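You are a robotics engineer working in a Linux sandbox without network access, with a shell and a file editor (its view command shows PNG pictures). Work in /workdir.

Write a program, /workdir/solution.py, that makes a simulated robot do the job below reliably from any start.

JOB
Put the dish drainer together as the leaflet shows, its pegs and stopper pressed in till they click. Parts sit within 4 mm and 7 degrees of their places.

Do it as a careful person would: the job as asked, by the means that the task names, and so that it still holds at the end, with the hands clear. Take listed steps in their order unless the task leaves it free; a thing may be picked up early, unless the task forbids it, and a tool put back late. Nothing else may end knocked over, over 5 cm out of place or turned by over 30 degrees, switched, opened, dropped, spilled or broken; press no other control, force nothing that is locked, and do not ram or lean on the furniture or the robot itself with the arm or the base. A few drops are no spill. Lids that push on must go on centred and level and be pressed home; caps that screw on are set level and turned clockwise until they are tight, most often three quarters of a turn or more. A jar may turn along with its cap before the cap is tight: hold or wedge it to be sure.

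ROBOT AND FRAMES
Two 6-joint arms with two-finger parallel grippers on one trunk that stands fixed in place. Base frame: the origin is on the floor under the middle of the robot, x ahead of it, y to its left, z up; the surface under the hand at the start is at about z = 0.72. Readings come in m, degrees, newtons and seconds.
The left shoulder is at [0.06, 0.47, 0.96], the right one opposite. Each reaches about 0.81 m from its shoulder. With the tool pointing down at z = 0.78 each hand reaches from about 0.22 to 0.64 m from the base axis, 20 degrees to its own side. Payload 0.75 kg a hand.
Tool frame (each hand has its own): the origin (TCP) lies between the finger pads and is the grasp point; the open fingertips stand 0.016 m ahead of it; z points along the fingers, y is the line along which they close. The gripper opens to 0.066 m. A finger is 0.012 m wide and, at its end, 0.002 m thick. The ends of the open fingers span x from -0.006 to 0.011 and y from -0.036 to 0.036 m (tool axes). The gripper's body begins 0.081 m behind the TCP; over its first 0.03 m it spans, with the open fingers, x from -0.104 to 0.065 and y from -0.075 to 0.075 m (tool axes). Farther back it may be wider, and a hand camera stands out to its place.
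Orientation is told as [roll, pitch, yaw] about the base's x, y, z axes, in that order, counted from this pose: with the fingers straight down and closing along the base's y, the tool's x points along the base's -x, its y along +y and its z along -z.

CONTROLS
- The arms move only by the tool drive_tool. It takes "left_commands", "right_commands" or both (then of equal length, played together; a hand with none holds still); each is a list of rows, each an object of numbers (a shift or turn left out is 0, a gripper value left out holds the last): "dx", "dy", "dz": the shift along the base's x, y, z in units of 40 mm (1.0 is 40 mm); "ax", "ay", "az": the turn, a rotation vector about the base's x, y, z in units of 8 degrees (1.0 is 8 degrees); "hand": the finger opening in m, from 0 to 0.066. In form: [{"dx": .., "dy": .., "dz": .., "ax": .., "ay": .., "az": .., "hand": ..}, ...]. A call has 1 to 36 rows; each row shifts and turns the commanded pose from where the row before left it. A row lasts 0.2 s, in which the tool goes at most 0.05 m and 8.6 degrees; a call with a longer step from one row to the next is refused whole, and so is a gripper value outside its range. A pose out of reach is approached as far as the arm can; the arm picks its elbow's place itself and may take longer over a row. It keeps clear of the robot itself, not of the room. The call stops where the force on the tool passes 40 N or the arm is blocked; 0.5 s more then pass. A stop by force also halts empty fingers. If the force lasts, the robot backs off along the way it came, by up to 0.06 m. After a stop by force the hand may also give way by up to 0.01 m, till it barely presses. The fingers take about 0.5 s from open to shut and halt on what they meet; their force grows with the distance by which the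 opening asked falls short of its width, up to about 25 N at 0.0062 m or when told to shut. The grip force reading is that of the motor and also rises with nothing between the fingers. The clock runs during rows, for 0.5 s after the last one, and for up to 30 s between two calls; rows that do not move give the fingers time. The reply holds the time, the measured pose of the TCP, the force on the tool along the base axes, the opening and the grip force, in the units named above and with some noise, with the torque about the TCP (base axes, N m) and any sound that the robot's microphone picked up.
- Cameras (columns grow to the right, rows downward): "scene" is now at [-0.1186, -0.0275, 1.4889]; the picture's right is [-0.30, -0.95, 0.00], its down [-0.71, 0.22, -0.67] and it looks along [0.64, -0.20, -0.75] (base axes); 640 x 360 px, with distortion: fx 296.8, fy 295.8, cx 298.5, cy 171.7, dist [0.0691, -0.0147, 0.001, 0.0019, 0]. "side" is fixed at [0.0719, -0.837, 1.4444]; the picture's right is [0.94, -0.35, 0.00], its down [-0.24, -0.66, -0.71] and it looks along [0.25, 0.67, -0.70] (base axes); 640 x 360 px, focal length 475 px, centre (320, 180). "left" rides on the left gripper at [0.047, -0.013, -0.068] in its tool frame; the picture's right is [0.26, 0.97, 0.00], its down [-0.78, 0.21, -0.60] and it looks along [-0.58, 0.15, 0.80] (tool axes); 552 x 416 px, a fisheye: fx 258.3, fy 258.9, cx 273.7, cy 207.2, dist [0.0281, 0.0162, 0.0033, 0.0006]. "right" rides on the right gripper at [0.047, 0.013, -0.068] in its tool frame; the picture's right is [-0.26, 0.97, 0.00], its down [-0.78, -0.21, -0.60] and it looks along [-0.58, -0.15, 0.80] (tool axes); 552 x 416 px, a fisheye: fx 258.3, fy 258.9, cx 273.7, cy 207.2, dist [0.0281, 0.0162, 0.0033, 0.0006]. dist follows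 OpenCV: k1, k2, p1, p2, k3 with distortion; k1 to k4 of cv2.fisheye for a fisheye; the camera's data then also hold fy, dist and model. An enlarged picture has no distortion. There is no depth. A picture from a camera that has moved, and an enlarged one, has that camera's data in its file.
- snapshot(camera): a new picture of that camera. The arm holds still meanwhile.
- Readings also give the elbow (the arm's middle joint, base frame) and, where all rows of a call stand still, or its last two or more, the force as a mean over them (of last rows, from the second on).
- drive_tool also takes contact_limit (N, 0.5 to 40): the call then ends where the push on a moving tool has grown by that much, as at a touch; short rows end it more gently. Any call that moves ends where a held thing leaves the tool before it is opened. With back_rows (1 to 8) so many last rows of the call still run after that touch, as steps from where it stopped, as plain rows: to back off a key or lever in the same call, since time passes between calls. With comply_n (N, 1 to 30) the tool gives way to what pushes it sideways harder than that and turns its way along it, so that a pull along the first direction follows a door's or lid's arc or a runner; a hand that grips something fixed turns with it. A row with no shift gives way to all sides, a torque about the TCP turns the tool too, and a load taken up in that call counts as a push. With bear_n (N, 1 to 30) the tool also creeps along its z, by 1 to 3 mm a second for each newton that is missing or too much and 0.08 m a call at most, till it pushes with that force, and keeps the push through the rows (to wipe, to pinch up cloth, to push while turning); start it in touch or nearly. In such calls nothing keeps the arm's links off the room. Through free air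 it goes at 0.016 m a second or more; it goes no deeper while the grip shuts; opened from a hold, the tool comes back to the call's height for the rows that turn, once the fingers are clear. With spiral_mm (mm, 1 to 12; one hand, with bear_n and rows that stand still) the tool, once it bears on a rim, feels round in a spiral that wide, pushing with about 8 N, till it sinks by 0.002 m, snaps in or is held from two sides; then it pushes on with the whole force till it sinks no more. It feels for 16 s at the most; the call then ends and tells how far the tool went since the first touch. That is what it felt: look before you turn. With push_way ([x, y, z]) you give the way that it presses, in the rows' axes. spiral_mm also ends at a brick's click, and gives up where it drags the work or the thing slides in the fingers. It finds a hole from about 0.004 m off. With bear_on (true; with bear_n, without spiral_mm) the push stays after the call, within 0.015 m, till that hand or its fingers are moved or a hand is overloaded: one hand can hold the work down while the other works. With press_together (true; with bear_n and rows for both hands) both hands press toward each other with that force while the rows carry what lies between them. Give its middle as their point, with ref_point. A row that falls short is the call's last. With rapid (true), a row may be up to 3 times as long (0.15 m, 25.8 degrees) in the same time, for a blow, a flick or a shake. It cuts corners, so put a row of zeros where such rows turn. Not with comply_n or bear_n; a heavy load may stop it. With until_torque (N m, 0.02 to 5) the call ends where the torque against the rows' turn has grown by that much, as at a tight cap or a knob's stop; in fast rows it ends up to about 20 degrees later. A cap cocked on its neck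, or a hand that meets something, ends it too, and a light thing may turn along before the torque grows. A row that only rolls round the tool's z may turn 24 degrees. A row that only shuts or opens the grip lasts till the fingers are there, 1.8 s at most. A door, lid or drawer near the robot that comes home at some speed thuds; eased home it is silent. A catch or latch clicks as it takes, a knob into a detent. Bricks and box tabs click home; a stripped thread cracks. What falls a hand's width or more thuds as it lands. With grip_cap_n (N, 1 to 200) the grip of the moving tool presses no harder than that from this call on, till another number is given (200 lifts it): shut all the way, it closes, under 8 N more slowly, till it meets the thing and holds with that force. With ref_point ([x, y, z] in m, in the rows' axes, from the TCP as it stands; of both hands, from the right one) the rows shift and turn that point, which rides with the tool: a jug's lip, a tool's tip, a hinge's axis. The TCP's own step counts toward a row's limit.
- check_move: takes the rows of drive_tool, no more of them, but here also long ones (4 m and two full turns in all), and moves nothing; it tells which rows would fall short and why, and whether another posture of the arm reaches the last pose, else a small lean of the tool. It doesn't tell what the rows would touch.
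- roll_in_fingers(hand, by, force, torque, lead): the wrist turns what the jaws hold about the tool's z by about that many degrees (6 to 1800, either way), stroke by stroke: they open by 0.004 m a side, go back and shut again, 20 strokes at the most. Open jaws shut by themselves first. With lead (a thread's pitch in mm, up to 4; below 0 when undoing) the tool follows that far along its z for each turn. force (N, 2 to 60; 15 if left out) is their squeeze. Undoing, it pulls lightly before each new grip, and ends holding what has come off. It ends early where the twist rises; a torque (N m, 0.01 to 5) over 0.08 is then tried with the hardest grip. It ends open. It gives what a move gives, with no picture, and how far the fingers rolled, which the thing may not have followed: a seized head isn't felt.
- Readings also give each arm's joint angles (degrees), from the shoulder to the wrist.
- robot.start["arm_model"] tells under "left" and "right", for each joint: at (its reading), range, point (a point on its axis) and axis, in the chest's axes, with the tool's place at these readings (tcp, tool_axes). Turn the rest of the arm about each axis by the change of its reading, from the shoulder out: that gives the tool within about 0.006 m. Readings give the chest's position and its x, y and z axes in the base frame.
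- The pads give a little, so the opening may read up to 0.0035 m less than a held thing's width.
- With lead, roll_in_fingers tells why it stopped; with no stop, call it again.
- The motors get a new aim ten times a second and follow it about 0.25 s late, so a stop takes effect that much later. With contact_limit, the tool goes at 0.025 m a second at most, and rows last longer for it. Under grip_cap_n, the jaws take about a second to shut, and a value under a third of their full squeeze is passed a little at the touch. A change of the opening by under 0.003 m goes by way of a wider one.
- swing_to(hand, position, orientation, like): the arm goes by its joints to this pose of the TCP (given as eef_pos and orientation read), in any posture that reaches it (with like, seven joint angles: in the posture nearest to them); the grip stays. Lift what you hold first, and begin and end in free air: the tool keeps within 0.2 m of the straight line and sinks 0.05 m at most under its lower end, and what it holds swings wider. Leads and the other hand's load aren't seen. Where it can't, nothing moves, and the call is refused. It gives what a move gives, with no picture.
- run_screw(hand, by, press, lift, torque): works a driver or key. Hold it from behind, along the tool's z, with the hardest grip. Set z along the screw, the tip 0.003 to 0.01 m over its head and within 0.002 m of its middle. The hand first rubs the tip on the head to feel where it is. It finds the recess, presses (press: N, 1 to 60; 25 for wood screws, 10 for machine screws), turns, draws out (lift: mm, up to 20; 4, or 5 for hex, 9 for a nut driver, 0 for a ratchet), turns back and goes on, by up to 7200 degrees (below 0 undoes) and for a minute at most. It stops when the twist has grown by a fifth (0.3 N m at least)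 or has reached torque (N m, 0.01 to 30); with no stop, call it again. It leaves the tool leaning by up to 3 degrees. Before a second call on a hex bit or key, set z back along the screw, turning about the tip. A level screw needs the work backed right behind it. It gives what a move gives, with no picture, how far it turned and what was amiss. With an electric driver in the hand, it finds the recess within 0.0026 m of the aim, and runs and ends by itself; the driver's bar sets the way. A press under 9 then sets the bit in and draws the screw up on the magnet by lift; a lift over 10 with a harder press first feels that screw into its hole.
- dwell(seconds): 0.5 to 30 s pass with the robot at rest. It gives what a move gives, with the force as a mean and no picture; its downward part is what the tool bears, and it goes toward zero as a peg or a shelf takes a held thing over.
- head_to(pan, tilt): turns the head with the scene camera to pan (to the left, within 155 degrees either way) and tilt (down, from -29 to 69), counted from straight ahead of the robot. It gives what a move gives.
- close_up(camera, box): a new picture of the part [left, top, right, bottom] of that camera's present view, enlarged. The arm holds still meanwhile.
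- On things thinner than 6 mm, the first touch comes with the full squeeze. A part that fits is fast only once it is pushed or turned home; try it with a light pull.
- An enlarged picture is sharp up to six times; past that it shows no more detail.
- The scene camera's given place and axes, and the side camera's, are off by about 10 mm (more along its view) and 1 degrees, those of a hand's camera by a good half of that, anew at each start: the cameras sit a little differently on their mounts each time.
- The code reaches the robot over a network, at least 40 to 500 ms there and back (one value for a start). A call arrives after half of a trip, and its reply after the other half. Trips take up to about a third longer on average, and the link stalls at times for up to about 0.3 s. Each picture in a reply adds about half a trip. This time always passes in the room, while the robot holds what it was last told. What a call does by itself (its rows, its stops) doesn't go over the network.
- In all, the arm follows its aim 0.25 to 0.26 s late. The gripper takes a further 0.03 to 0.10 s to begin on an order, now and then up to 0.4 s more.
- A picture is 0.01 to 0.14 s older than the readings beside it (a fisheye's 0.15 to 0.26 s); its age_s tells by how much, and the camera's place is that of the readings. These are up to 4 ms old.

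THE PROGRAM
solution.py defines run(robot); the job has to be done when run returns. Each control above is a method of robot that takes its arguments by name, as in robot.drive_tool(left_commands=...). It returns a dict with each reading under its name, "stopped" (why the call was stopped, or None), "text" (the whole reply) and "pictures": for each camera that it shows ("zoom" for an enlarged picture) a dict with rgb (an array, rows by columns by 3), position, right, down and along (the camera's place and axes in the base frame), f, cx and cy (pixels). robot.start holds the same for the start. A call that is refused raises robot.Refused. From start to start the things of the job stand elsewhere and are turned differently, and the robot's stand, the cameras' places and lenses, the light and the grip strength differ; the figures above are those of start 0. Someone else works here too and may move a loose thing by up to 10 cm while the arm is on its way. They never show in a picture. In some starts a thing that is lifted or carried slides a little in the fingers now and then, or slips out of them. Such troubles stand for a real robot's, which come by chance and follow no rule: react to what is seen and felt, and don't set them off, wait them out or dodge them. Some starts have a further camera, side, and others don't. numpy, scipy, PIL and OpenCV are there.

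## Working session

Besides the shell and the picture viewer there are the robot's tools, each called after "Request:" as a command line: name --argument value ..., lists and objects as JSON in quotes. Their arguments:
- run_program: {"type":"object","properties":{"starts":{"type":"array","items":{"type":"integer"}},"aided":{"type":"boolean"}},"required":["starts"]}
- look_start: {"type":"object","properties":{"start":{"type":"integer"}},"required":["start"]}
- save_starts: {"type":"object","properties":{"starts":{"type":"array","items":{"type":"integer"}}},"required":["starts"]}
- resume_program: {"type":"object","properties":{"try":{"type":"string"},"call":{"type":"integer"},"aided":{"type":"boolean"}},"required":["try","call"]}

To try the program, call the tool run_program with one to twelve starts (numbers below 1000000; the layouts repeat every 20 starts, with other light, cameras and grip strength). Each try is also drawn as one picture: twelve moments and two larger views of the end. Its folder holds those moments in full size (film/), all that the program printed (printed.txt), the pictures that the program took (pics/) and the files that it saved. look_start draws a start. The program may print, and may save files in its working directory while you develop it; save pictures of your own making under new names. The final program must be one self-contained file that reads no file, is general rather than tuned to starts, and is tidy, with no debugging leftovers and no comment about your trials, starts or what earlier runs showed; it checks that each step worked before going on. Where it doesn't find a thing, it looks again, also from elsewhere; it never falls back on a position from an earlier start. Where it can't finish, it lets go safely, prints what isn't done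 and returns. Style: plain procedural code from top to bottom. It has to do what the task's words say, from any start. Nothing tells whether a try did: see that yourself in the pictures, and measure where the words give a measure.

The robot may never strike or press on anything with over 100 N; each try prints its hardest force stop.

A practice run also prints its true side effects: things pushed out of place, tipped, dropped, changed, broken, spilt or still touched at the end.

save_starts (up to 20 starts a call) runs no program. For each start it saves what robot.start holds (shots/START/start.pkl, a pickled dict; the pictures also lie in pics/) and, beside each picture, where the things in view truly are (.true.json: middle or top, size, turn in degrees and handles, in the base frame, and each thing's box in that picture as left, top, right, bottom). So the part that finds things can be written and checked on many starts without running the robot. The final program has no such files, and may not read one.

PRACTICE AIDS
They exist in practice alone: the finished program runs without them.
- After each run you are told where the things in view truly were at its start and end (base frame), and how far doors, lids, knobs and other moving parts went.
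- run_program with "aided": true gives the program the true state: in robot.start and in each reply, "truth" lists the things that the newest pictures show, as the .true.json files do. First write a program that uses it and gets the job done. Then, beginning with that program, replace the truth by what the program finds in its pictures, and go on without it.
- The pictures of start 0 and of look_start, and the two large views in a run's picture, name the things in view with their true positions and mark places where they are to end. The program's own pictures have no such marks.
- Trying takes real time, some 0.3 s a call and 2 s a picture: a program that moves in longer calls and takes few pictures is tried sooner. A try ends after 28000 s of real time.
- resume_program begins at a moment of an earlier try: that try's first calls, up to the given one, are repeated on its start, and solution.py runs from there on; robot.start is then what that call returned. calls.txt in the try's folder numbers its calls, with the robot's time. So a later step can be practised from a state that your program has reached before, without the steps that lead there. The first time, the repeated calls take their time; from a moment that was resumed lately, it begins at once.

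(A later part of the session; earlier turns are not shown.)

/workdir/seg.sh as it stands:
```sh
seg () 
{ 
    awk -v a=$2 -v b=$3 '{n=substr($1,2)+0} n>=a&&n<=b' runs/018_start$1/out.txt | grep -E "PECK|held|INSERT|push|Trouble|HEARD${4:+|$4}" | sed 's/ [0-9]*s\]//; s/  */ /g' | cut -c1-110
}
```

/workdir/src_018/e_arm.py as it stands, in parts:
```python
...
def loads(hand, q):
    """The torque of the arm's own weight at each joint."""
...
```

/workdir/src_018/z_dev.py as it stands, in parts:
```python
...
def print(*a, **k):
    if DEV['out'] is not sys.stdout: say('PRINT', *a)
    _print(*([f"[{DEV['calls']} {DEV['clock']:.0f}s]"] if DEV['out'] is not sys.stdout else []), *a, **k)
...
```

```bash
cd /workdir && . ./seg.sh; grep -l spiral *.py; seg 236 349 385 peck; echo; seg 220 240 280 peck
```

```text
[349 peck [-0.3 -3.94 -0.63]
[351 peck [-0.8 -2.3 -0.36]
[355 held 
[355 INSERT left hoop 3 z [-0. -0.1 -1. ] q [-48. 40. 72. -6. 62. -47.]
[359 held [ 0.2 1.8 39.4 0.2 0.5 37.7] tilt [1. 0.6]
[360 peck [-0.8 -2.7 26. -0.8 -2.9 24.3] tilt [1. 1.5]
[363 held [-1. -2.4 26.8 -1. -2.8 25. ] tilt [1. 1.5]
[364 peck [ 0.1 -3. 26.5 0.1 -3. 24.8] tilt [0.9 2. ]
[365 peck [-0.8 -2.1 26.5 -0.9 -2. 24.5] tilt [1.1 1.8]
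[366 peck [ 0.8 -3.1 26.1 0.8 -3.4 24.4] tilt [0.9 1.9]
[367 PECK [ 1.5 -6. 24.2 1.5 -6.6 23.1] tilt [0.6 2.5]
[368 peck [-1.4 -1.7 27.3 -1.4 -1.7 24.9] tilt [1.3 1.8]
[371 held [ 0.9 2.1 26. 0.9 2. 26.1] tilt [-0. -0.6]
[372 peck [-0.3 -2.6 27.2 -0.3 -2.4 25.3] tilt [1.1 1.8]
[373 peck [-0.7 -1.8 26.4 -0.7 -1.6 24.2] tilt [1.2 1.7]
[374 peck [-0.7 -2.2 28. -0.7 -2. 25.9] tilt [1.2 1.8]
[375 PECK [ 1. -6.7 24.2 1. -6.6 22.9] tilt [0.7 2.5]
[376 peck [ 0.2 -2.5 26.5 0.2 -2.5 24.6] tilt [1. 1.7]
[379 held [ 1.8 0.6 25.5 1.8 1.3 25.9] tilt [-0.2 -0.1]
[380 peck [-0.1 -2.2 27.2 -0.1 -1.9 25.2] tilt [1.1 2. ]
[381 peck [ 1.1 -4.7 26.8 1.1 -4.2 25.1] tilt [0.9 2.2]
[382 peck [-0.7 -2.3 27.8 -0.8 -2. 25.7] tilt [1.2 1.7]
[383 PECK [-0.4 -5.7 25.3 -0.5 -5.2 23.6] tilt [1. 2.3]
[384 peck [-1. -2.6 26.9 -1. -2.1 24.7] tilt [1.2 1.9]

[247 peck [0.62 1.4 1.51]
[251 held 
[251 INSERT left hoop 5 z [-0.01 -0.34 -0.94] q [-53. 55. 46. -12. 62. -53.]
[255 held [ 0.5 -2.7 39.9 0.4 -1.8 39. ] tilt [0.5 0.4]
[256 peck [-3.6 -0. 25. -3.6 -0.6 24.5] tilt [ 0.3 -0.1]
[259 held [-3. 3.9 25.2 -3. 3.7 25.6] tilt [-0.2 -2.6]
[260 peck [-1.1 1.9 27.7 -1.1 1.9 27.3] tilt [ 0.2 -0.2]
[261 peck [ 1.9 -1.4 31.6 1.9 -1.7 31.9] tilt [-0.2 0.2]
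[262 peck [-1. 1. 26. -1. 0.8 26.1] tilt [-0. -0.1]
[263 PECK [ 1.5 -1.2 22.3 1.5 -1. 22.6] tilt [-0.2 0.2]
[264 peck [-0.7 0.3 27.3 -0.7 0.5 27.3] tilt [ 0. -0.1]
[267 held [-1.3 2.5 28.3 -1.3 2.5 27.8] tilt [ 0.3 -1.4]
[268 PECK [ 0.1 -2.2 21.9 0.1 -2.1 22. ] tilt [-0.1 0.3]
[269 peck [ 1.3 -1.4 31.7 1.3 -1.4 31.9] tilt [-0.1 0.2]
[272 held [ 2.1 -1.1 31.8 2.1 -1.4 32.3] tilt [-0.3 -0.3]
[273 peck [ 0.4 -0.1 26.4 0.4 -0.4 26.7] tilt [-0.2 0.1]
[274 PECK [ 2.5 -1.5 22.5 2.5 -1.4 22.9] tilt [-0.2 0.3]
[275 peck [ 0.7 0.9 26.9 0.7 0.8 26.9] tilt [ 0. -0.]
[278 held [ 0.6 0.7 28. 0.6 0.6 27.9] tilt [ 0. -0.1]
[279 peck [ 1.1 -1.7 27.2 1.1 -1.6 27.5] tilt [-0.2 0.1]
[280 peck [-0.2 -0.5 27.5 -0.2 -0.4 27.3] tilt [0.1 0.2]
```

```bash
cd /workdir && cat > pk.py <<'EOF'
import sys,glob,re,numpy as np
kind=sys.argv[2];D=dict(stopper=7,rail=8.5,hoop=24,peg=20,cup=14,divider=92)[kind]
for f in sorted(glob.glob(f'runs/{sys.argv[1]}*/out.txt')):
    L=open(f).read().split('\n');cur=None;s=''
    for i,l in enumerate(L):
        if 'INSERT' in l:
            cur=l.split()[4]
            if cur==kind: s+=' /'+l.split()[3][0]+l.split()[0][1:]
        if cur==kind and ' PECK ' in l and 'tilt' in l:
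            v=np.array(re.findall(r'-?[\d.]+',l.split('PECK')[1].split('tilt')[0]),float).reshape(-1,3).mean(0)
            nxt=next((m for m in L[i+1:] if ' push ' in m or ' peck ' in m or 'Trouble' in m),'')
            s+=f" {v[0]:.0f},{v[1]:.0f}:{D-v[2]:.1f}"+('*' if ' push ' in nxt else '')
    if s: print(f.split('start')[1][:3],s.replace('-0,','0,').replace(',-0:',',0:'))
EOF
python pk.py 018 rail; python pk.py 018 cup;python pk.py 018 divider
```

```text
220  /l82 0,0:4.6* /r118 2,1:-0.6 -1,0:5.5*
221  /l109 0,0:3.2 -1,0:4.8* /l154 0,0:4.3 1,0:2.7 0,0:2.5 1,0:1.8 0,0:-0.8 0,0:4.3*
222  /l135 -1,0:3.4* /l184 2,-1:-1.3 2,-1:-1.6 4,-2:-1.8 4,-3:-2.2 0,-1:3.2*
223  /l93 2,-1:-0.8 2,-1:-1.2 0,0:-0.2 4,-1:-1.9 -1,-1:-0.2 -1,0:2.4 /l140 -2,1:4.8* /l306 0,0:3.5*
227  /r185 0,-1:3.7 0,-1:2.7* /r232 /r262 2,0:-0.2 0,0:1.9 1,0:1.4 1,0:2.8*
228  /l108 2,0:3.0* /r148 2,1:-0.9 1,1:-1.8 1,0:-2.7 -1,0:2.2 1,0:-2.9 1,0:-4.2 /r203 0,0:-0.1 2,0:-3.2 1,1:-1.3 2,1:-3.9 1,0:-1.8 3,1:-6.2 /r256 2,1:-2.8 2,0:-1.4 0,1:-0.4 2,1:-2.4 0,1:2.5 0,4:-1.1 /r312 -1,0:4.3 0,3:-1.9 1,2:-2.8 2,1:-3.6 0,0:0.1 -1,1:2.0
229  /l103 1,0:2.2 1,0:3.7* /l147 0,0:-0.4 1,1:2.9 0,0:4.8 1,0:2.7 0,1:4.0*
230  /l99 0,0:5.5* /l137 0,0:2.2 0,0:2.6*
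232  /l83 0,0:1.2 0,0:2.2 2,-1:-0.8 0,0:4.3 0,0:3.6 -1,2:5.5* /l197 3,-1:-1.8 2,0:-1.8 1,-2:-1.9 2,-2:-1.8 3,-2:-1.9 4,-1:-5.9 /l246 -1,-1:1.1 -1,1:4.3*
234  /l129 3,0:0.2 0,0:2.9 1,0:1.5 0,1:5.5*
236  /l130 0,-1:2.4 0,-2:1.7 0,-1:1.8 0,0:4.1* /l197 0,0:2.3 -1,0:6.3*
239  /r81 1,2:-0.3 0,2:-0.1 1,2:-0.4 -1,2:0.2 -1,1:1.4 0,2:-0.1 /r128 0,-1:4.2 1,2:-0.8 1,2:-0.9 2,2:-0.3 0,2:-0.4 1,1:-1.1 /r179 0,3:0.2 1,1:-0.8 -1,3:-0.4 1,2:-0.9 2,3:-0.9 3,2:-0.9 /r233 2,3:-0.5 3,3:-3.9 1,2:-1.0 2,3:-0.8 0,1:-0.1 1,1:1.2 /l308 2,-1:-1.8 0,-1:-0.8 0,-1:4.8*
220  /r691 0,0:3.3*
221  /r1102 -2,0:1.8 -1,0:0.1 0,-1:-0.6 -1,0:7.6*
223  /r1132 2,1:-0.9 1,4:-0.5 0,3:-0.1 2,1:0.7 2,3:-0.2 1,4:-0.1 /r1173 2,1:-0.1 0,4:-1.6 2,1:-1.7 2,1:-1.0 1,4:-1.0 0,3:-0.7 /r1217 0,4:-0.5 1,2:-0.4 1,1:-0.4 0,5:-0.2 0,0:-0.5 2,1:-0.8 /r1266 2,2:-2.1 4,3:-2.7 2,2:-1.3 2,1:-1.3 2,1:-0.2 2,2:-3.1
234  /r754 1,2:-0.5 1,-1:-1.3 2,-1:-0.6 2,1:-1.1 1,0:-0.2 0,1:1.4 /r801 1,1:0.7 1,2:-0.5 2,-2:-0.3 4,0:0.1 4,0:-0.3 0,1:0.4 /r845 0,1:3.0*
220  /r727 -1,0:5.0*
221  /r1169 0,0:-1.5 0,0:2.8*
234  /r885 0,0:7.8*
```

```bash
cd /workdir && cat > jl.py <<'EOF'
import sys,pickle,zlib,numpy as np
np.set_printoptions(precision=2,suppress=True,linewidth=200)
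def follows(run):
    log=pickle.loads(zlib.decompress(open(f'/workdir/runs/{run}/log.pkl','rb').read()));c=0;last=None
    for n,a,b in log:
        if n=='follow': yield c,a,b,last
        elif n!='look':
            c+=1
            if n=='drive_tool': last=(a,b)
if __name__=='__main__':
    f=lambda v:' '.join(f'{x:5.2f}' for x in np.degrees(v))
    for c,h,(q0,path,q,l),(kw,r) in follows(sys.argv[1]):
        if int(sys.argv[2])<=c<=int(sys.argv[3]) and len(path)<14:
            w=np.sign(path[-1]-path[-2]);print(c,len(kw[h+'_commands']),'mv',f(path[-1]-path[3]),'| over',f((q-path[-1])*w),'| l',f(np.where(w>0,l[0],-l[1])),'F',np.round(r[h+'_contact_force']).astype(int))
    print(f(q))
EOF
python jl.py 018_start222 188 218; . ./seg.sh; seg 222 184 186 | head -1
```

```text
189 13 mv -0.35  0.80 -0.35 -0.35 -0.69  0.45 | over  0.07 -0.06  0.12  0.12  0.45  0.17 | l -0.19 -0.16 -0.17  0.27  0.66  0.10 F [ 8 -5 -2]
193 13 mv -0.35  0.80 -0.35 -0.35 -0.69  0.45 | over -0.10  0.34  0.66 -0.24 -0.38 -0.44 | l -0.23 -0.12 -0.25  0.20  0.39 -0.00 F [ 6 -4 -1]
194 13 mv -0.35  0.80 -0.35 -0.35 -0.69  0.45 | over  0.04 -0.40 -0.60 -0.03  0.28 -0.05 | l -0.17 -0.32 -0.55  0.34  0.62  0.26 F [-7  4 -2]
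195 20 mv -0.35  0.80 -0.35 -0.35 -0.69  0.45 | over -0.04  0.54  0.33  0.37  0.63  0.35 | l -0.19 -0.08 -0.25  0.36  0.45  0.29 F [-8  5  1]
196 13 mv -0.35  0.80 -0.35 -0.35 -0.69  0.45 | over -0.16  0.30  0.23  0.06 -0.08  0.15 | l -0.19 -0.08 -0.25  0.36  0.45  0.29 F [11 -7 -3]
200 13 mv -0.35  0.80 -0.35 -0.35 -0.69  0.44 | over  0.08 -0.22 -0.04  0.15  0.36 -0.06 | l -0.09 -0.26 -0.39  0.32  0.50  0.20 F [ 8 -5 -2]
201 13 mv -0.35  0.80 -0.35 -0.35 -0.69  0.44 | over  0.00  0.19  0.06 -0.08 -0.03 -0.14 | l -0.14 -0.13 -0.36  0.23  0.28  0.24 F [11 -6 -4]
202 13 mv -0.35  0.80 -0.35 -0.35 -0.69  0.44 | over -0.02 -0.09  0.17 -0.15 -0.47 -0.05 | l -0.14 -0.25 -0.40  0.28  0.30  0.33 F [ 2 -2 -2]
203 20 mv -0.35  0.80 -0.35 -0.35 -0.69  0.44 | over -0.09  0.48  0.25  0.44  0.55  0.45 | l -0.13 -0.20 -0.50  0.37  0.59  0.35 F [-6  3  2]
204 13 mv -0.35  0.80 -0.35 -0.35 -0.69  0.44 | over -0.02  0.15  0.37  0.03  0.05  0.15 | l -0.13 -0.20 -0.50  0.37  0.59  0.35 F [10 -6 -2]
208 13 mv -0.35  0.80 -0.35 -0.35 -0.68  0.44 | over  0.05 -0.22 -0.53 -0.00 -0.01 -0.00 | l -0.12 -0.29 -0.72  0.35  0.55  0.26 F [-6  4 -1]
209 13 mv -0.35  0.80 -0.35 -0.35 -0.68  0.44 | over  0.05 -0.08 -0.05 -0.20 -0.15 -0.10 | l -0.14 -0.16 -0.42  0.35  0.56  0.26 F [-9  6 -1]
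210 20 mv -0.35  0.80 -0.35 -0.35 -0.68  0.44 | over -0.07  0.85  0.87  0.56  0.77  0.62 | l -0.17 -0.10 -0.40  0.48  0.65  0.32 F [13 -8 -1]
211 13 mv -0.35  0.80 -0.35 -0.35 -0.68  0.44 | over -0.01  0.12  0.39 -0.20 -0.43 -0.28 | l -0.17 -0.10 -0.40  0.48  0.65  0.32 F [-7  4 -2]
215 20 mv -0.35  0.80 -0.35 -0.35 -0.68  0.45 | over -0.06  0.76  0.75  0.64  0.77  0.55 | l -0.17 -0.18 -0.63  0.60  0.91  0.49 F [ 0 -2  2]
216 13 mv -0.35  0.80 -0.35 -0.35 -0.68  0.45 | over -0.08  0.01  0.26  0.06  0.30  0.26 | l -0.17 -0.18 -0.63  0.60  0.91  0.49 F [10 -6 -3]
24.67 -10.11 107.97  0.27 82.48 25.39
[184 held 
```

```bash
cd /workdir && cat > t.py <<'EOF'
from jl import *
for c,h,(q0,path,q,l),(kw,r) in follows('018_start222'):
    if c in (195,): print([k for k in r]); print([t for t in r.get('truth',[]) if 'rail' in t['name']])
    if 186<c<217: print(c,len(kw[h+'_commands']),[(t['centre'],t['yaw'],t['tilt']) for t in r.get('truth',[]) if 'rail' in t['name']])
EOF
python t.py | cut -c1-700
```

```text
189 13 [([0.458, 0.01, 0.747], 90.0, 0), ([0.559, 0.008, 0.761], -90.0, 0)]
193 13 [([0.458, 0.01, 0.747], 90.0, 0), ([0.56, 0.011, 0.758], -90.0, 0)]
194 13 [([0.458, 0.01, 0.747], 90.0, 0), ([0.558, 0.01, 0.76], -90.0, 0)]
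['stopped', 'clock', 'left_eef_pos', 'left_orientation', 'left_contact_force', 'left_torque', 'left_gripper_width', 'left_finger_force', 'left_joint angles', 'left_elbow', 'right_eef_pos', 'right_orientation', 'right_contact_force', 'right_torque', 'right_gripper_width', 'right_finger_force', 'right_joint angles', 'right_elbow', "left joints allow a turn about the tool's z of", 'chest position', 'chest axes', 'head pan, tilt', 'truth']
[{'name': 'bamboo rail', 'centre': [0.458, 0.01, 0.747], 'size': [0.22, 0.024, 0.024], 'yaw': 90.0, 'tilt': 0, 'foot_top_z': [0.735, 0.759]}, {'name': 'bamboo rail', 'centre': [0.56, 0.009, 0.756], 'size': [0.22, 0.024, 0.024], 'yaw': -90.0, 'tilt': 1, 'foot_top_z': [0.744, 0.768]}]
195 20 [([0.458, 0.01, 0.747], 90.0, 0), ([0.56, 0.009, 0.756], -90.0, 1)]
196 13 [([0.458, 0.01, 0.747], 90.0, 0), ([0.559, 0.011, 0.757], -90.0, 0)]
200 13 [([0.458, 0.01, 0.747], 90.0, 0), ([0.559, 0.009, 0.762], -90.0, 1)]
201 13 [([0.458, 0.01, 0.747], 90.0, 0), ([0.558, 0.011, 0.757], -90.0, 0)]
202 13 [([0.458, 0.01, 0.747], 90.0, 0), ([0.558, 0.011, 0.76], -90.0, 0)]
203 20 [([0.458, 0.01, 0.747], 90.0, 0), ([0.56, 0.009, 0.756], -90.0, 0)]
204 13 [([0.458, 0.01, 0.747], 90.0, 0), ([0.56, 0.01, 0.759], -90.0, 0)]
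208 13 [([0.458, 0.01, 0.747], 90.0, 0), ([0.556, 0.011, 0.758], -90.0, 1)]
209 13 [([0.458, 0.01, 0.747], 90.0, 0), ([0.557, 0.01, 0.759], -90.0, 0)]
210 20 [([0.458, 0.01, 0.747], 90.0, 0), ([0.562, 0.008, 0.756], -90.0, 1)]
211 13 [([0.458, 0.01, 0.747], 90.0, 0), ([0.558, 0.01, 0.758], -90.0, 1)]
215 20 [([0.458, 0.01, 0.747], 90.0, 0), ([0.561, 0.008, 0.756], -90.0, 1)]
216 13 [([0.458, 0.01, 0.747], 90.0, 0), ([0.56, 0.01, 0.76], -90.0, 1)]
```

```bash
cd /workdir; wc -l src/*.py; cat src/a_geom.py src/b_shape.py src/e_arm.py
```

```text
    85 src/a_geom.py
   138 src/b_shape.py
   109 src/c_models.py
   255 src/d_vision.py
   159 src/e_arm.py
   233 src/f_belief.py
   278 src/g_find.py
   300 src/h_plan.py
   140 src/i_choose.py
   287 src/j_act.py
   184 src/k_run.py
   110 src/z_dev.py
  2278 total
from itertools import islice, product

import numpy as np
import cv2
from scipy.spatial import ConvexHull
from scipy.spatial.transform import Rotation

cv2.setNumThreads(1)
RNG = np.random.default_rng(1)
MM = 0.001
DEG = np.pi / 180
EX, EY, EZ = np.eye(3)


class Trouble(Exception):
    """A step did not go as planned."""


# ---------------------------------------------------------------- geometry

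def unit(v):
    v = np.asarray(v, float)
    return v / (np.linalg.norm(v, axis=-1, keepdims=True) + 1e-12)


def rot(v):
    """Rotation matrix of a rotation vector."""
    return cv2.Rodrigues(np.array(v, float))[0]


def rotvec(R):
    """Rotation vector of a rotation matrix."""
    w = np.array([R[2, 1] - R[1, 2], R[0, 2] - R[2, 0], R[1, 0] - R[0, 1]]) / 2
    s, c = np.linalg.norm(w), (np.trace(R[:3, :3]) - 1) / 2
    if s < 1e-3 and c < 0:
        return cv2.Rodrigues(np.array(R[:3, :3]))[0].ravel()
    return w * (np.arctan2(s, c) / s if s > 1e-12 else 1.0)


def pose(p=(0, 0, 0), R=None):
    T = np.eye(4)
    T[:3, 3] = p
    if R is not None:
        T[:3, :3] = R
    return T


def turned(v):
    return pose(R=rot(v))


def inv(T):
    return pose(-T[:3, :3].T @ T[:3, 3], T[:3, :3].T)


def apply(T, P):
    return np.asarray(P, float) @ T[:3, :3].T + T[:3, 3]


def nudged(T, x):
    """T shifted by x[:3] and turned about its own origin by x[3:6], both in the outer frame."""
    return pose(T[:3, 3] + x[:3], rot(x[3:6]) @ T[:3, :3])


def shifted(T, d):
    return pose(T[:3, 3] + d, T[:3, :3])


def difference(A, B):
    """The x for which nudged(B, x) is A."""
    return np.r_[A[:3, 3] - B[:3, 3], rotvec(A[:3, :3] @ B[:3, :3].T)]


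def angle(a, b):
    return np.arccos(np.clip(unit(a) @ unit(b), -1, 1))


def turn_between(a, b):
    """The smallest rotation that takes direction a to direction b."""
    return rot(unit(np.cross(a, b)) * angle(a, b))


def spread(*groups):
    """A diagonal square root of a covariance, from groups of standard deviations."""
    return np.diag(np.concatenate([np.atleast_1d(g) for g in groups]).astype(float))


# ---------------------------------------------------------------- shapes
# A shape is a set of convex solids and of edge samples. A sample is a row of: point, tangent,
# the normals of the two faces that meet there, a direction to the marked side, and its kind.
# The marked side is the brighter one (LIGHT), the more teal one (TEAL), the more yellow one
# (WOOD) or the less yellow one (GREY); a PLAIN edge may be any change of colour. A STEP is a
# LIGHT edge that shows only where the wall below it is in view. A SPOT is a small dark dot.
# A CREASE is a PLAIN edge that also counts where the shape itself lies behind it.

LIGHT, TEAL, WOOD, GREY, PLAIN, STEP, SPOT, CREASE = range(8)


def box(centre, size):
    corners = np.array([[x, y, z] for x in (-.5, .5) for y in (-.5, .5) for z in (-.5, .5)])
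    return np.array(centre) + corners * size


def circle(r, z, centre=(0, 0), n=32):
    a = np.arange(n) * 2 * np.pi / n
    return np.c_[centre[0] + r * np.cos(a), centre[1] + r * np.sin(a), np.full(n, z)]


def lathe(profile, centre=(0, 0), n=32):
    return np.vstack([circle(r, z, centre, n) for r, z in profile])


def rounded(sx, sy, r, z, centre=(0, 0), n=6):
    """A rectangle with round corners, anticlockwise."""
    points = []
    for k, (i, j) in enumerate(((1, 1), (-1, 1), (-1, -1), (1, -1))):
        for a in (np.linspace(0, 1, n) + k) * np.pi / 2 if r else [0]:
            points.append([centre[0] + i * (sx / 2 - r) + r * np.cos(a),
                           centre[1] + j * (sy / 2 - r) + r * np.sin(a), z])
    return np.array(points)


def samples_along(a, b, step, *rest):
    n = max(1, round(np.linalg.norm(b - a) / step))
    t = (np.arange(n)[:, None] + .5) / n
    return np.c_[a + t * (b - a), np.tile(np.hstack([unit(b - a), *rest]), (n, 1))]


def marks(loop, kind, inside, step=2 * MM, normal=EZ):
    """Samples round an anticlockwise loop on a face; inside tells where its marked side is."""
    rows = []
    for a, b in zip(loop, np.roll(loop, -1, 0)):
        side = np.cross(normal, unit(b - a)) * (1 if inside else -1)
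        rows.append(samples_along(a, b, step, normal, normal, side, kind))
    return np.vstack(rows)


def outline(points, kind, step=2 * MM):
    """Samples on the edges of a convex solid, of which a view uses those on its silhouette."""
    hull = ConvexHull(points)
    rows = []
    for i, neighbours in enumerate(hull.neighbors):
        for k, j in enumerate(neighbours):
            n1, n2 = hull.equations[i, :3], hull.equations[j, :3]
            if j > i and n1 @ n2 < .9999:
                a, b = points[np.delete(hull.simplices[i], k)]
                rows.append(samples_along(a, b, step, n1, n2, -unit(n1 + n2), kind))
    return np.vstack(rows)


def surface(solids, step):
    """Points about a step apart all over some convex solids."""
    points = list(solids)
    for solid in solids:
        for a, b, c in solid[ConvexHull(solid).simplices]:
            n = int(np.linalg.norm([a - b, b - c, c - a], axis=1).max() / step) + 1
            i, j = np.triu_indices(n + 1)
            points.append((np.outer(i, a) + np.outer(j - i, b) + np.outer(n - j, c)) / n)
    points = np.vstack(points)
    return points[np.unique(np.round(points / step).astype(int) @ [1, 1000, 1000000], return_index=True)[1]]


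def shape(solids, edges=(), step=5 * MM, blur=.1 * MM, slack=.3 * MM):
    """Its edges may be off by blur, and it may hide what is within slack of it."""
    points = np.vstack(solids)
    middle = (points.min(0) + points.max(0)) / 2
    centres = np.array([(s.min(0) + s.max(0)) / 2 for s in solids])
    return dict(points=points, middle=middle, radius=np.linalg.norm(points - middle, axis=1).max(),
                planes=[np.unique(ConvexHull(s).equations.round(6), axis=0) for s in solids], centres=centres,
                radii=np.array([np.linalg.norm(s - c, axis=1).max() for s, c in zip(solids, centres)]),
                cloud=surface(solids, step), edges=np.vstack([np.zeros((0, 16)), *edges]), blur=blur, slack=slack)


def blocked(body, eye, points, reach, grow):
    """Which rays from eye to points meet the grown body before reach (1 is at the point).

    Roughly known solids right next to the eye are the camera's own housing, and don't count."""
    rays = points - eye
    along = unit(rays)
    offsets = body['centres'] - eye
    off_axis = (offsets ** 2).sum(1) - (along @ offsets.T) ** 2
    near = off_axis < (body['radii'] + abs(grow)) ** 2
    hit = np.zeros(len(points), bool)
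    reach = np.broadcast_to(reach, len(points))
    for k in np.flatnonzero(near.any(0)):
        index = np.flatnonzero(near[:, k] & ~hit)
        planes = body['planes'][k]
        outside = planes[:, :3] @ eye + planes[:, 3]
        if outside.max() < 15 * MM and grow > 2 * MM:
            continue
        rate = rays[index] @ planes[:, :3].T
        t = (grow - outside) / np.where(abs(rate) < 1e-12, 1e-12, rate)
        enter = np.where(rate <= -1e-12, t, 0).max(1)
        leave = np.where(rate > -1e-12, t, 1e9).min(1)
        hit[index] = (enter < leave) & (enter < reach[index]) & (leave > 0)
    return hit


def clearance(body, points, far=.03):
    """About how far each point is outside the body, up to far."""
    gap = np.full(len(points), far)
    distance = (points ** 2).sum(1)[:, None] - 2 * points @ body['centres'].T + (body['centres'] ** 2).sum(1)
    near = distance < (body['radii'] + far) ** 2
    for k in np.flatnonzero(near.any(0)):
        planes, index = body['planes'][k], near[:, k]
        gap[index] = np.minimum(gap[index], (points[index] @ planes[:, :3].T + planes[:, 3]).max(1))
    return gap


def tube(path, radius, kind, n=16, step=2 * MM):
    """The solids and the edge samples of a wire along a path in the x-z plane."""
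    tangents = unit(np.gradient(np.vstack([[0, 0, 0], np.cumsum(unit(np.diff(path, axis=0)), 0)]), axis=0))
    a = np.arange(n)[:, None] * 2 * np.pi / n
    rings, before, after = ([np.cos(a + d) * EY + np.sin(a + d) * np.cross(EY, t) for t in tangents]
                            for d in (0, -np.pi / n, np.pi / n))
    solids, rows = [], []
    for i in range(len(path) - 1):
        start, end = path[i] + radius * rings[i], path[i + 1] + radius * rings[i + 1]
        solids.append(np.vstack([start, end]))
        for k in range(n):
            n1, n2 = (unit(v[i][k] + v[i + 1][k]) for v in (before, after))
            rows.append(samples_along(start[k], end[k], step, n1, n2, -unit(n1 + n2), kind))
    return solids, rows


# ---------------------------------------------------------------- the arms

HANDS = 'left', 'right'
OTHER = dict(left='right', right='left')
SIDE = dict(left=1, right=-1)
UPPER_ARM, KINK, FOREARM_LENGTH, HAND_LENGTH = np.hypot(.0595, .3), np.arctan2(.0595, .3), .3, .1998
LOWEST = np.array([-120, -70, 25, -140, 12, -168]) * DEG
HIGHEST = np.array([120, 67, 162, 140, 118, 168]) * DEG
STIFFNESS = np.array([43, 265, 227, 10, 37, 10.])
DOWN = np.diag([-1., 1, -1])
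WIDE = 66 * MM

STATE = {}
ARMS = {hand: {} for hand in HANDS}


def about(axis, a):
    """Rotation matrices about the x (0), y (1) or z (2) axis."""
    R = np.zeros((*np.shape(a), 3, 3))
    i, j = (axis + 1) % 3, (axis + 2) % 3
    R[..., axis, axis] = 1
    R[..., i, i] = R[..., j, j] = np.cos(a)
    R[..., j, i] = np.sin(a)
    R[..., i, j] = -np.sin(a)
    return R


def shoulder(hand):
    return np.array([.06, .47 * SIDE[hand], .96])


def chain(hand, q):
    """In the robot's frame: the tool's pose, the forearm's pose, and a point and the axis of each joint."""
    waist = about(2, q[0])
    upper = waist @ about(1, q[1])
    fore = upper @ about(1, q[2]) @ about(2, q[3])
    tool = fore @ about(1, q[4]) @ about(2, q[5])
    root = shoulder(hand)
    elbow = root + upper @ [.0595, 0, .3]
    wrist = elbow + fore[:, 2] * FOREARM_LENGTH
    return (pose(wrist + tool[:, 2] * HAND_LENGTH, tool), pose(elbow, fore),
            np.array([root, root, elbow, wrist, wrist, wrist]),
            np.array([EZ, waist[:, 1], waist[:, 1], fore[:, 2], fore[:, 1], tool[:, 2]]))


def jacobian(hand, q):
    T, _, points, axes = chain(hand, q)
    return np.vstack([np.cross(axes, T[:3, 3] - points).T, axes.T])


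def solve_joints(hand, T):
    """Joint angles for poses in the robot's frame; out of reach, the elbow comes out straight."""
    w = T[..., :3, 3] - T[..., :3, 2] * HAND_LENGTH - shoulder(hand)
    c = ((w ** 2).sum(-1) - UPPER_ARM ** 2 - FOREARM_LENGTH ** 2) / (2 * UPPER_ARM * FOREARM_LENGTH)
    bend = np.arccos(np.clip(c, -1, 1))
    waist = np.arctan2(w[..., 1], w[..., 0])
    upper = (np.arctan2(np.hypot(w[..., 0], w[..., 1]), w[..., 2])
             - np.arctan2(FOREARM_LENGTH * np.sin(bend), UPPER_ARM + FOREARM_LENGTH * np.cos(bend)))
    M = about(1, -upper - bend) @ about(2, -waist) @ T[..., :3, :3]
    return np.stack([waist, upper - KINK, bend + KINK, np.arctan2(M[..., 1, 2], M[..., 0, 2]),
                     np.arccos(np.clip(M[..., 2, 2], -1, 1)), np.arctan2(M[..., 2, 1], -M[..., 2, 0])], -1)


def loads(hand, q):
    """The torque of the arm's own weight at each joint."""
    T, _, points, axes = chain(hand, q)
    masses = (points[2], 1.0, 2), (points[3], 1.0, 3), (T[:3, 3], .3, 6)
    torque = np.zeros(6)
    for point, mass, n in masses:
        lever = point - points[:n]
        torque[:n] += 9.81 * mass * (axes[:n, 1] * lever[:, 0] - axes[:n, 0] * lever[:, 1])
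    return torque


def lead(hand, q, way):
    """How far each joint's aim must lie from q, for it to rest there (way 0) or to move up to it (1, -1)."""
    load = loads(hand, q)
    friction = np.array([.18, .52, .02, .15, .19, .17]) + np.array([0, .08, .1, .4, .2, 0]) * abs(load)
    up, down = ARMS[hand]['learnt']
    return ((friction * way - np.array([0, .175, .12, .6, .28, 0]) * load) * DEG
            + (up + down) / 2 + way * (up - down) / 2)


def read_pose(reply, hand):
    roll, pitch, yaw = np.radians(reply[hand + '_orientation'])
    return pose(reply[hand + '_eef_pos'], about(2, yaw) @ about(1, pitch) @ about(0, roll) @ DOWN)


def take_readings(reply):
    """Notes each arm's joint angles, made finer by the reading of its pose, its opening, and any click."""
    for hand in HANDS:
        q = np.radians(np.delete(reply[hand + '_joint angles'], 2))
        q[[0, 3, 5]] *= -SIDE[hand]
        weight = np.r_[[1 / (.1 * MM)] * 3, [1 / (.1 * DEG)] * 3]
        A = np.vstack([jacobian(hand, q) * weight[:, None], np.eye(6) / (.05 * DEG)])
        miss = difference(read_pose(reply, hand), chain(hand, q)[0])
        q += np.linalg.lstsq(A, np.r_[miss * weight, np.zeros(6)], rcond=None)[0]
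        ARMS[hand].update(q=q, opening=reply[hand + '_gripper_width'])
    STATE['snapped'] = STATE.get('snapped') or 'snap' in str(reply.get('heard'))
    return reply


def swing(hand, q):
    """Goes through free air by the robot's own means, after which the commanded pose is known."""
    aim = chain(hand, q + lead(hand, q, 0))[0]
    R = aim[:3, :3] @ DOWN
    angles = np.degrees([np.arctan2(R[2, 1], R[2, 2]), -np.arcsin(R[2, 0]), np.arctan2(R[1, 0], R[0, 0])])
    like = np.degrees(np.insert(q * np.where([1, 0, 0, 1, 0, 1], -SIDE[hand], 1), 2, 0))
    take_readings(STATE['robot'].swing_to(hand=hand, position=aim[:3, 3].tolist(), orientation=angles.tolist(),
                                          like=like.tolist()))
    ARMS[hand].update(aim=aim, aim_known=True)


def send(hand, aims, opening=None):
    """Commands these joint angles, a row each. The fingers narrow at the start, or widen at the end."""
    arm, rows, poses = ARMS[hand], [], [ARMS[hand]['aim']]
    for q in aims:
        step = difference(chain(hand, q)[0], poses[-1])
        n = int(max(np.linalg.norm(step[:3]) / .048, np.linalg.norm(step[3:]) / (8.3 * DEG))) + 1
        for _ in range(n):
            values = np.r_[step[:3] / .04, step[3:] / (8 * DEG)] / n
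            rows.append(dict(zip(('dx', 'dy', 'dz', 'ax', 'ay', 'az'), values.tolist())))
            poses.append(nudged(poses[-1], step / n))
    if opening is not None:
        rows[0 if opening < arm['opening'] else max(0, len(rows) - 5)]['hand'] = float(opening)
    for i in range(0, len(rows), 36):
        reply = take_readings(STATE['robot'].drive_tool(**{hand + '_commands': rows[i:i + 36]}))
        arm['aim'] = poses[min(i + 36, len(rows))]
        if reply['stopped']:
            arm.update(aim=chain(hand, arm['q'] + lead(hand, arm['q'], 0))[0], aim_known=False)
            raise Trouble(f"the {hand} arm was stopped: {reply['stopped']}")


def follow(hand, path, opening=None, gain=.35, onward=()):
    """Drives the joints along a path, and onward after a pause, making up for sag and friction; leaves them at ease.

    What they miss the end by is learnt for the next time with this gain."""
    arm = ARMS[hand]
    steps = np.diff(np.vstack([arm['q'], path]), axis=0)
    ways = np.sign(steps) * (abs(steps).sum(0) > .05 * DEG)
    rest = [path[-1]] * 3 + ([*onward, *[onward[-1]] * 3] if len(onward) else [])
    aims = [q + lead(hand, q, way) for q, way in zip([*path, *rest], [*ways, *[ways[-1]] * len(rest)])]
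    send(hand, aims + [rest[-1] + lead(hand, rest[-1], 0)], opening)
    miss = rest[-1] - arm['q']
    if arm['aim_known'] and abs(miss).max() < 1.5 * DEG:
        arm['learnt'] += gain * np.clip(miss, -.5 * DEG, .5 * DEG) * [ways[-1] > 0, ways[-1] < 0]


def joint_line(hand, a, b, pace=1.0):
    """Rows of joint angles from a to b that start and end gently."""
    tools = [chain(hand, a + (b - a) * t)[0] for t in np.linspace(0, 1, 7)]
    steps = np.array([difference(u, v) for u, v in zip(tools, tools[1:])])
    rows = max(np.linalg.norm(steps[:, :3], axis=1).max() * 6 / .03,
               np.linalg.norm(steps[:, 3:], axis=1).max() * 6 / (6.5 * DEG), abs(b - a).max() / (7 * DEG))
    speed = np.ones(int(rows / pace) + 3)
    speed[[0, -1]], speed[[1, -2]] = .25, .65
    return a + (b - a) * (np.cumsum(speed) / speed.sum())[:, None]
```

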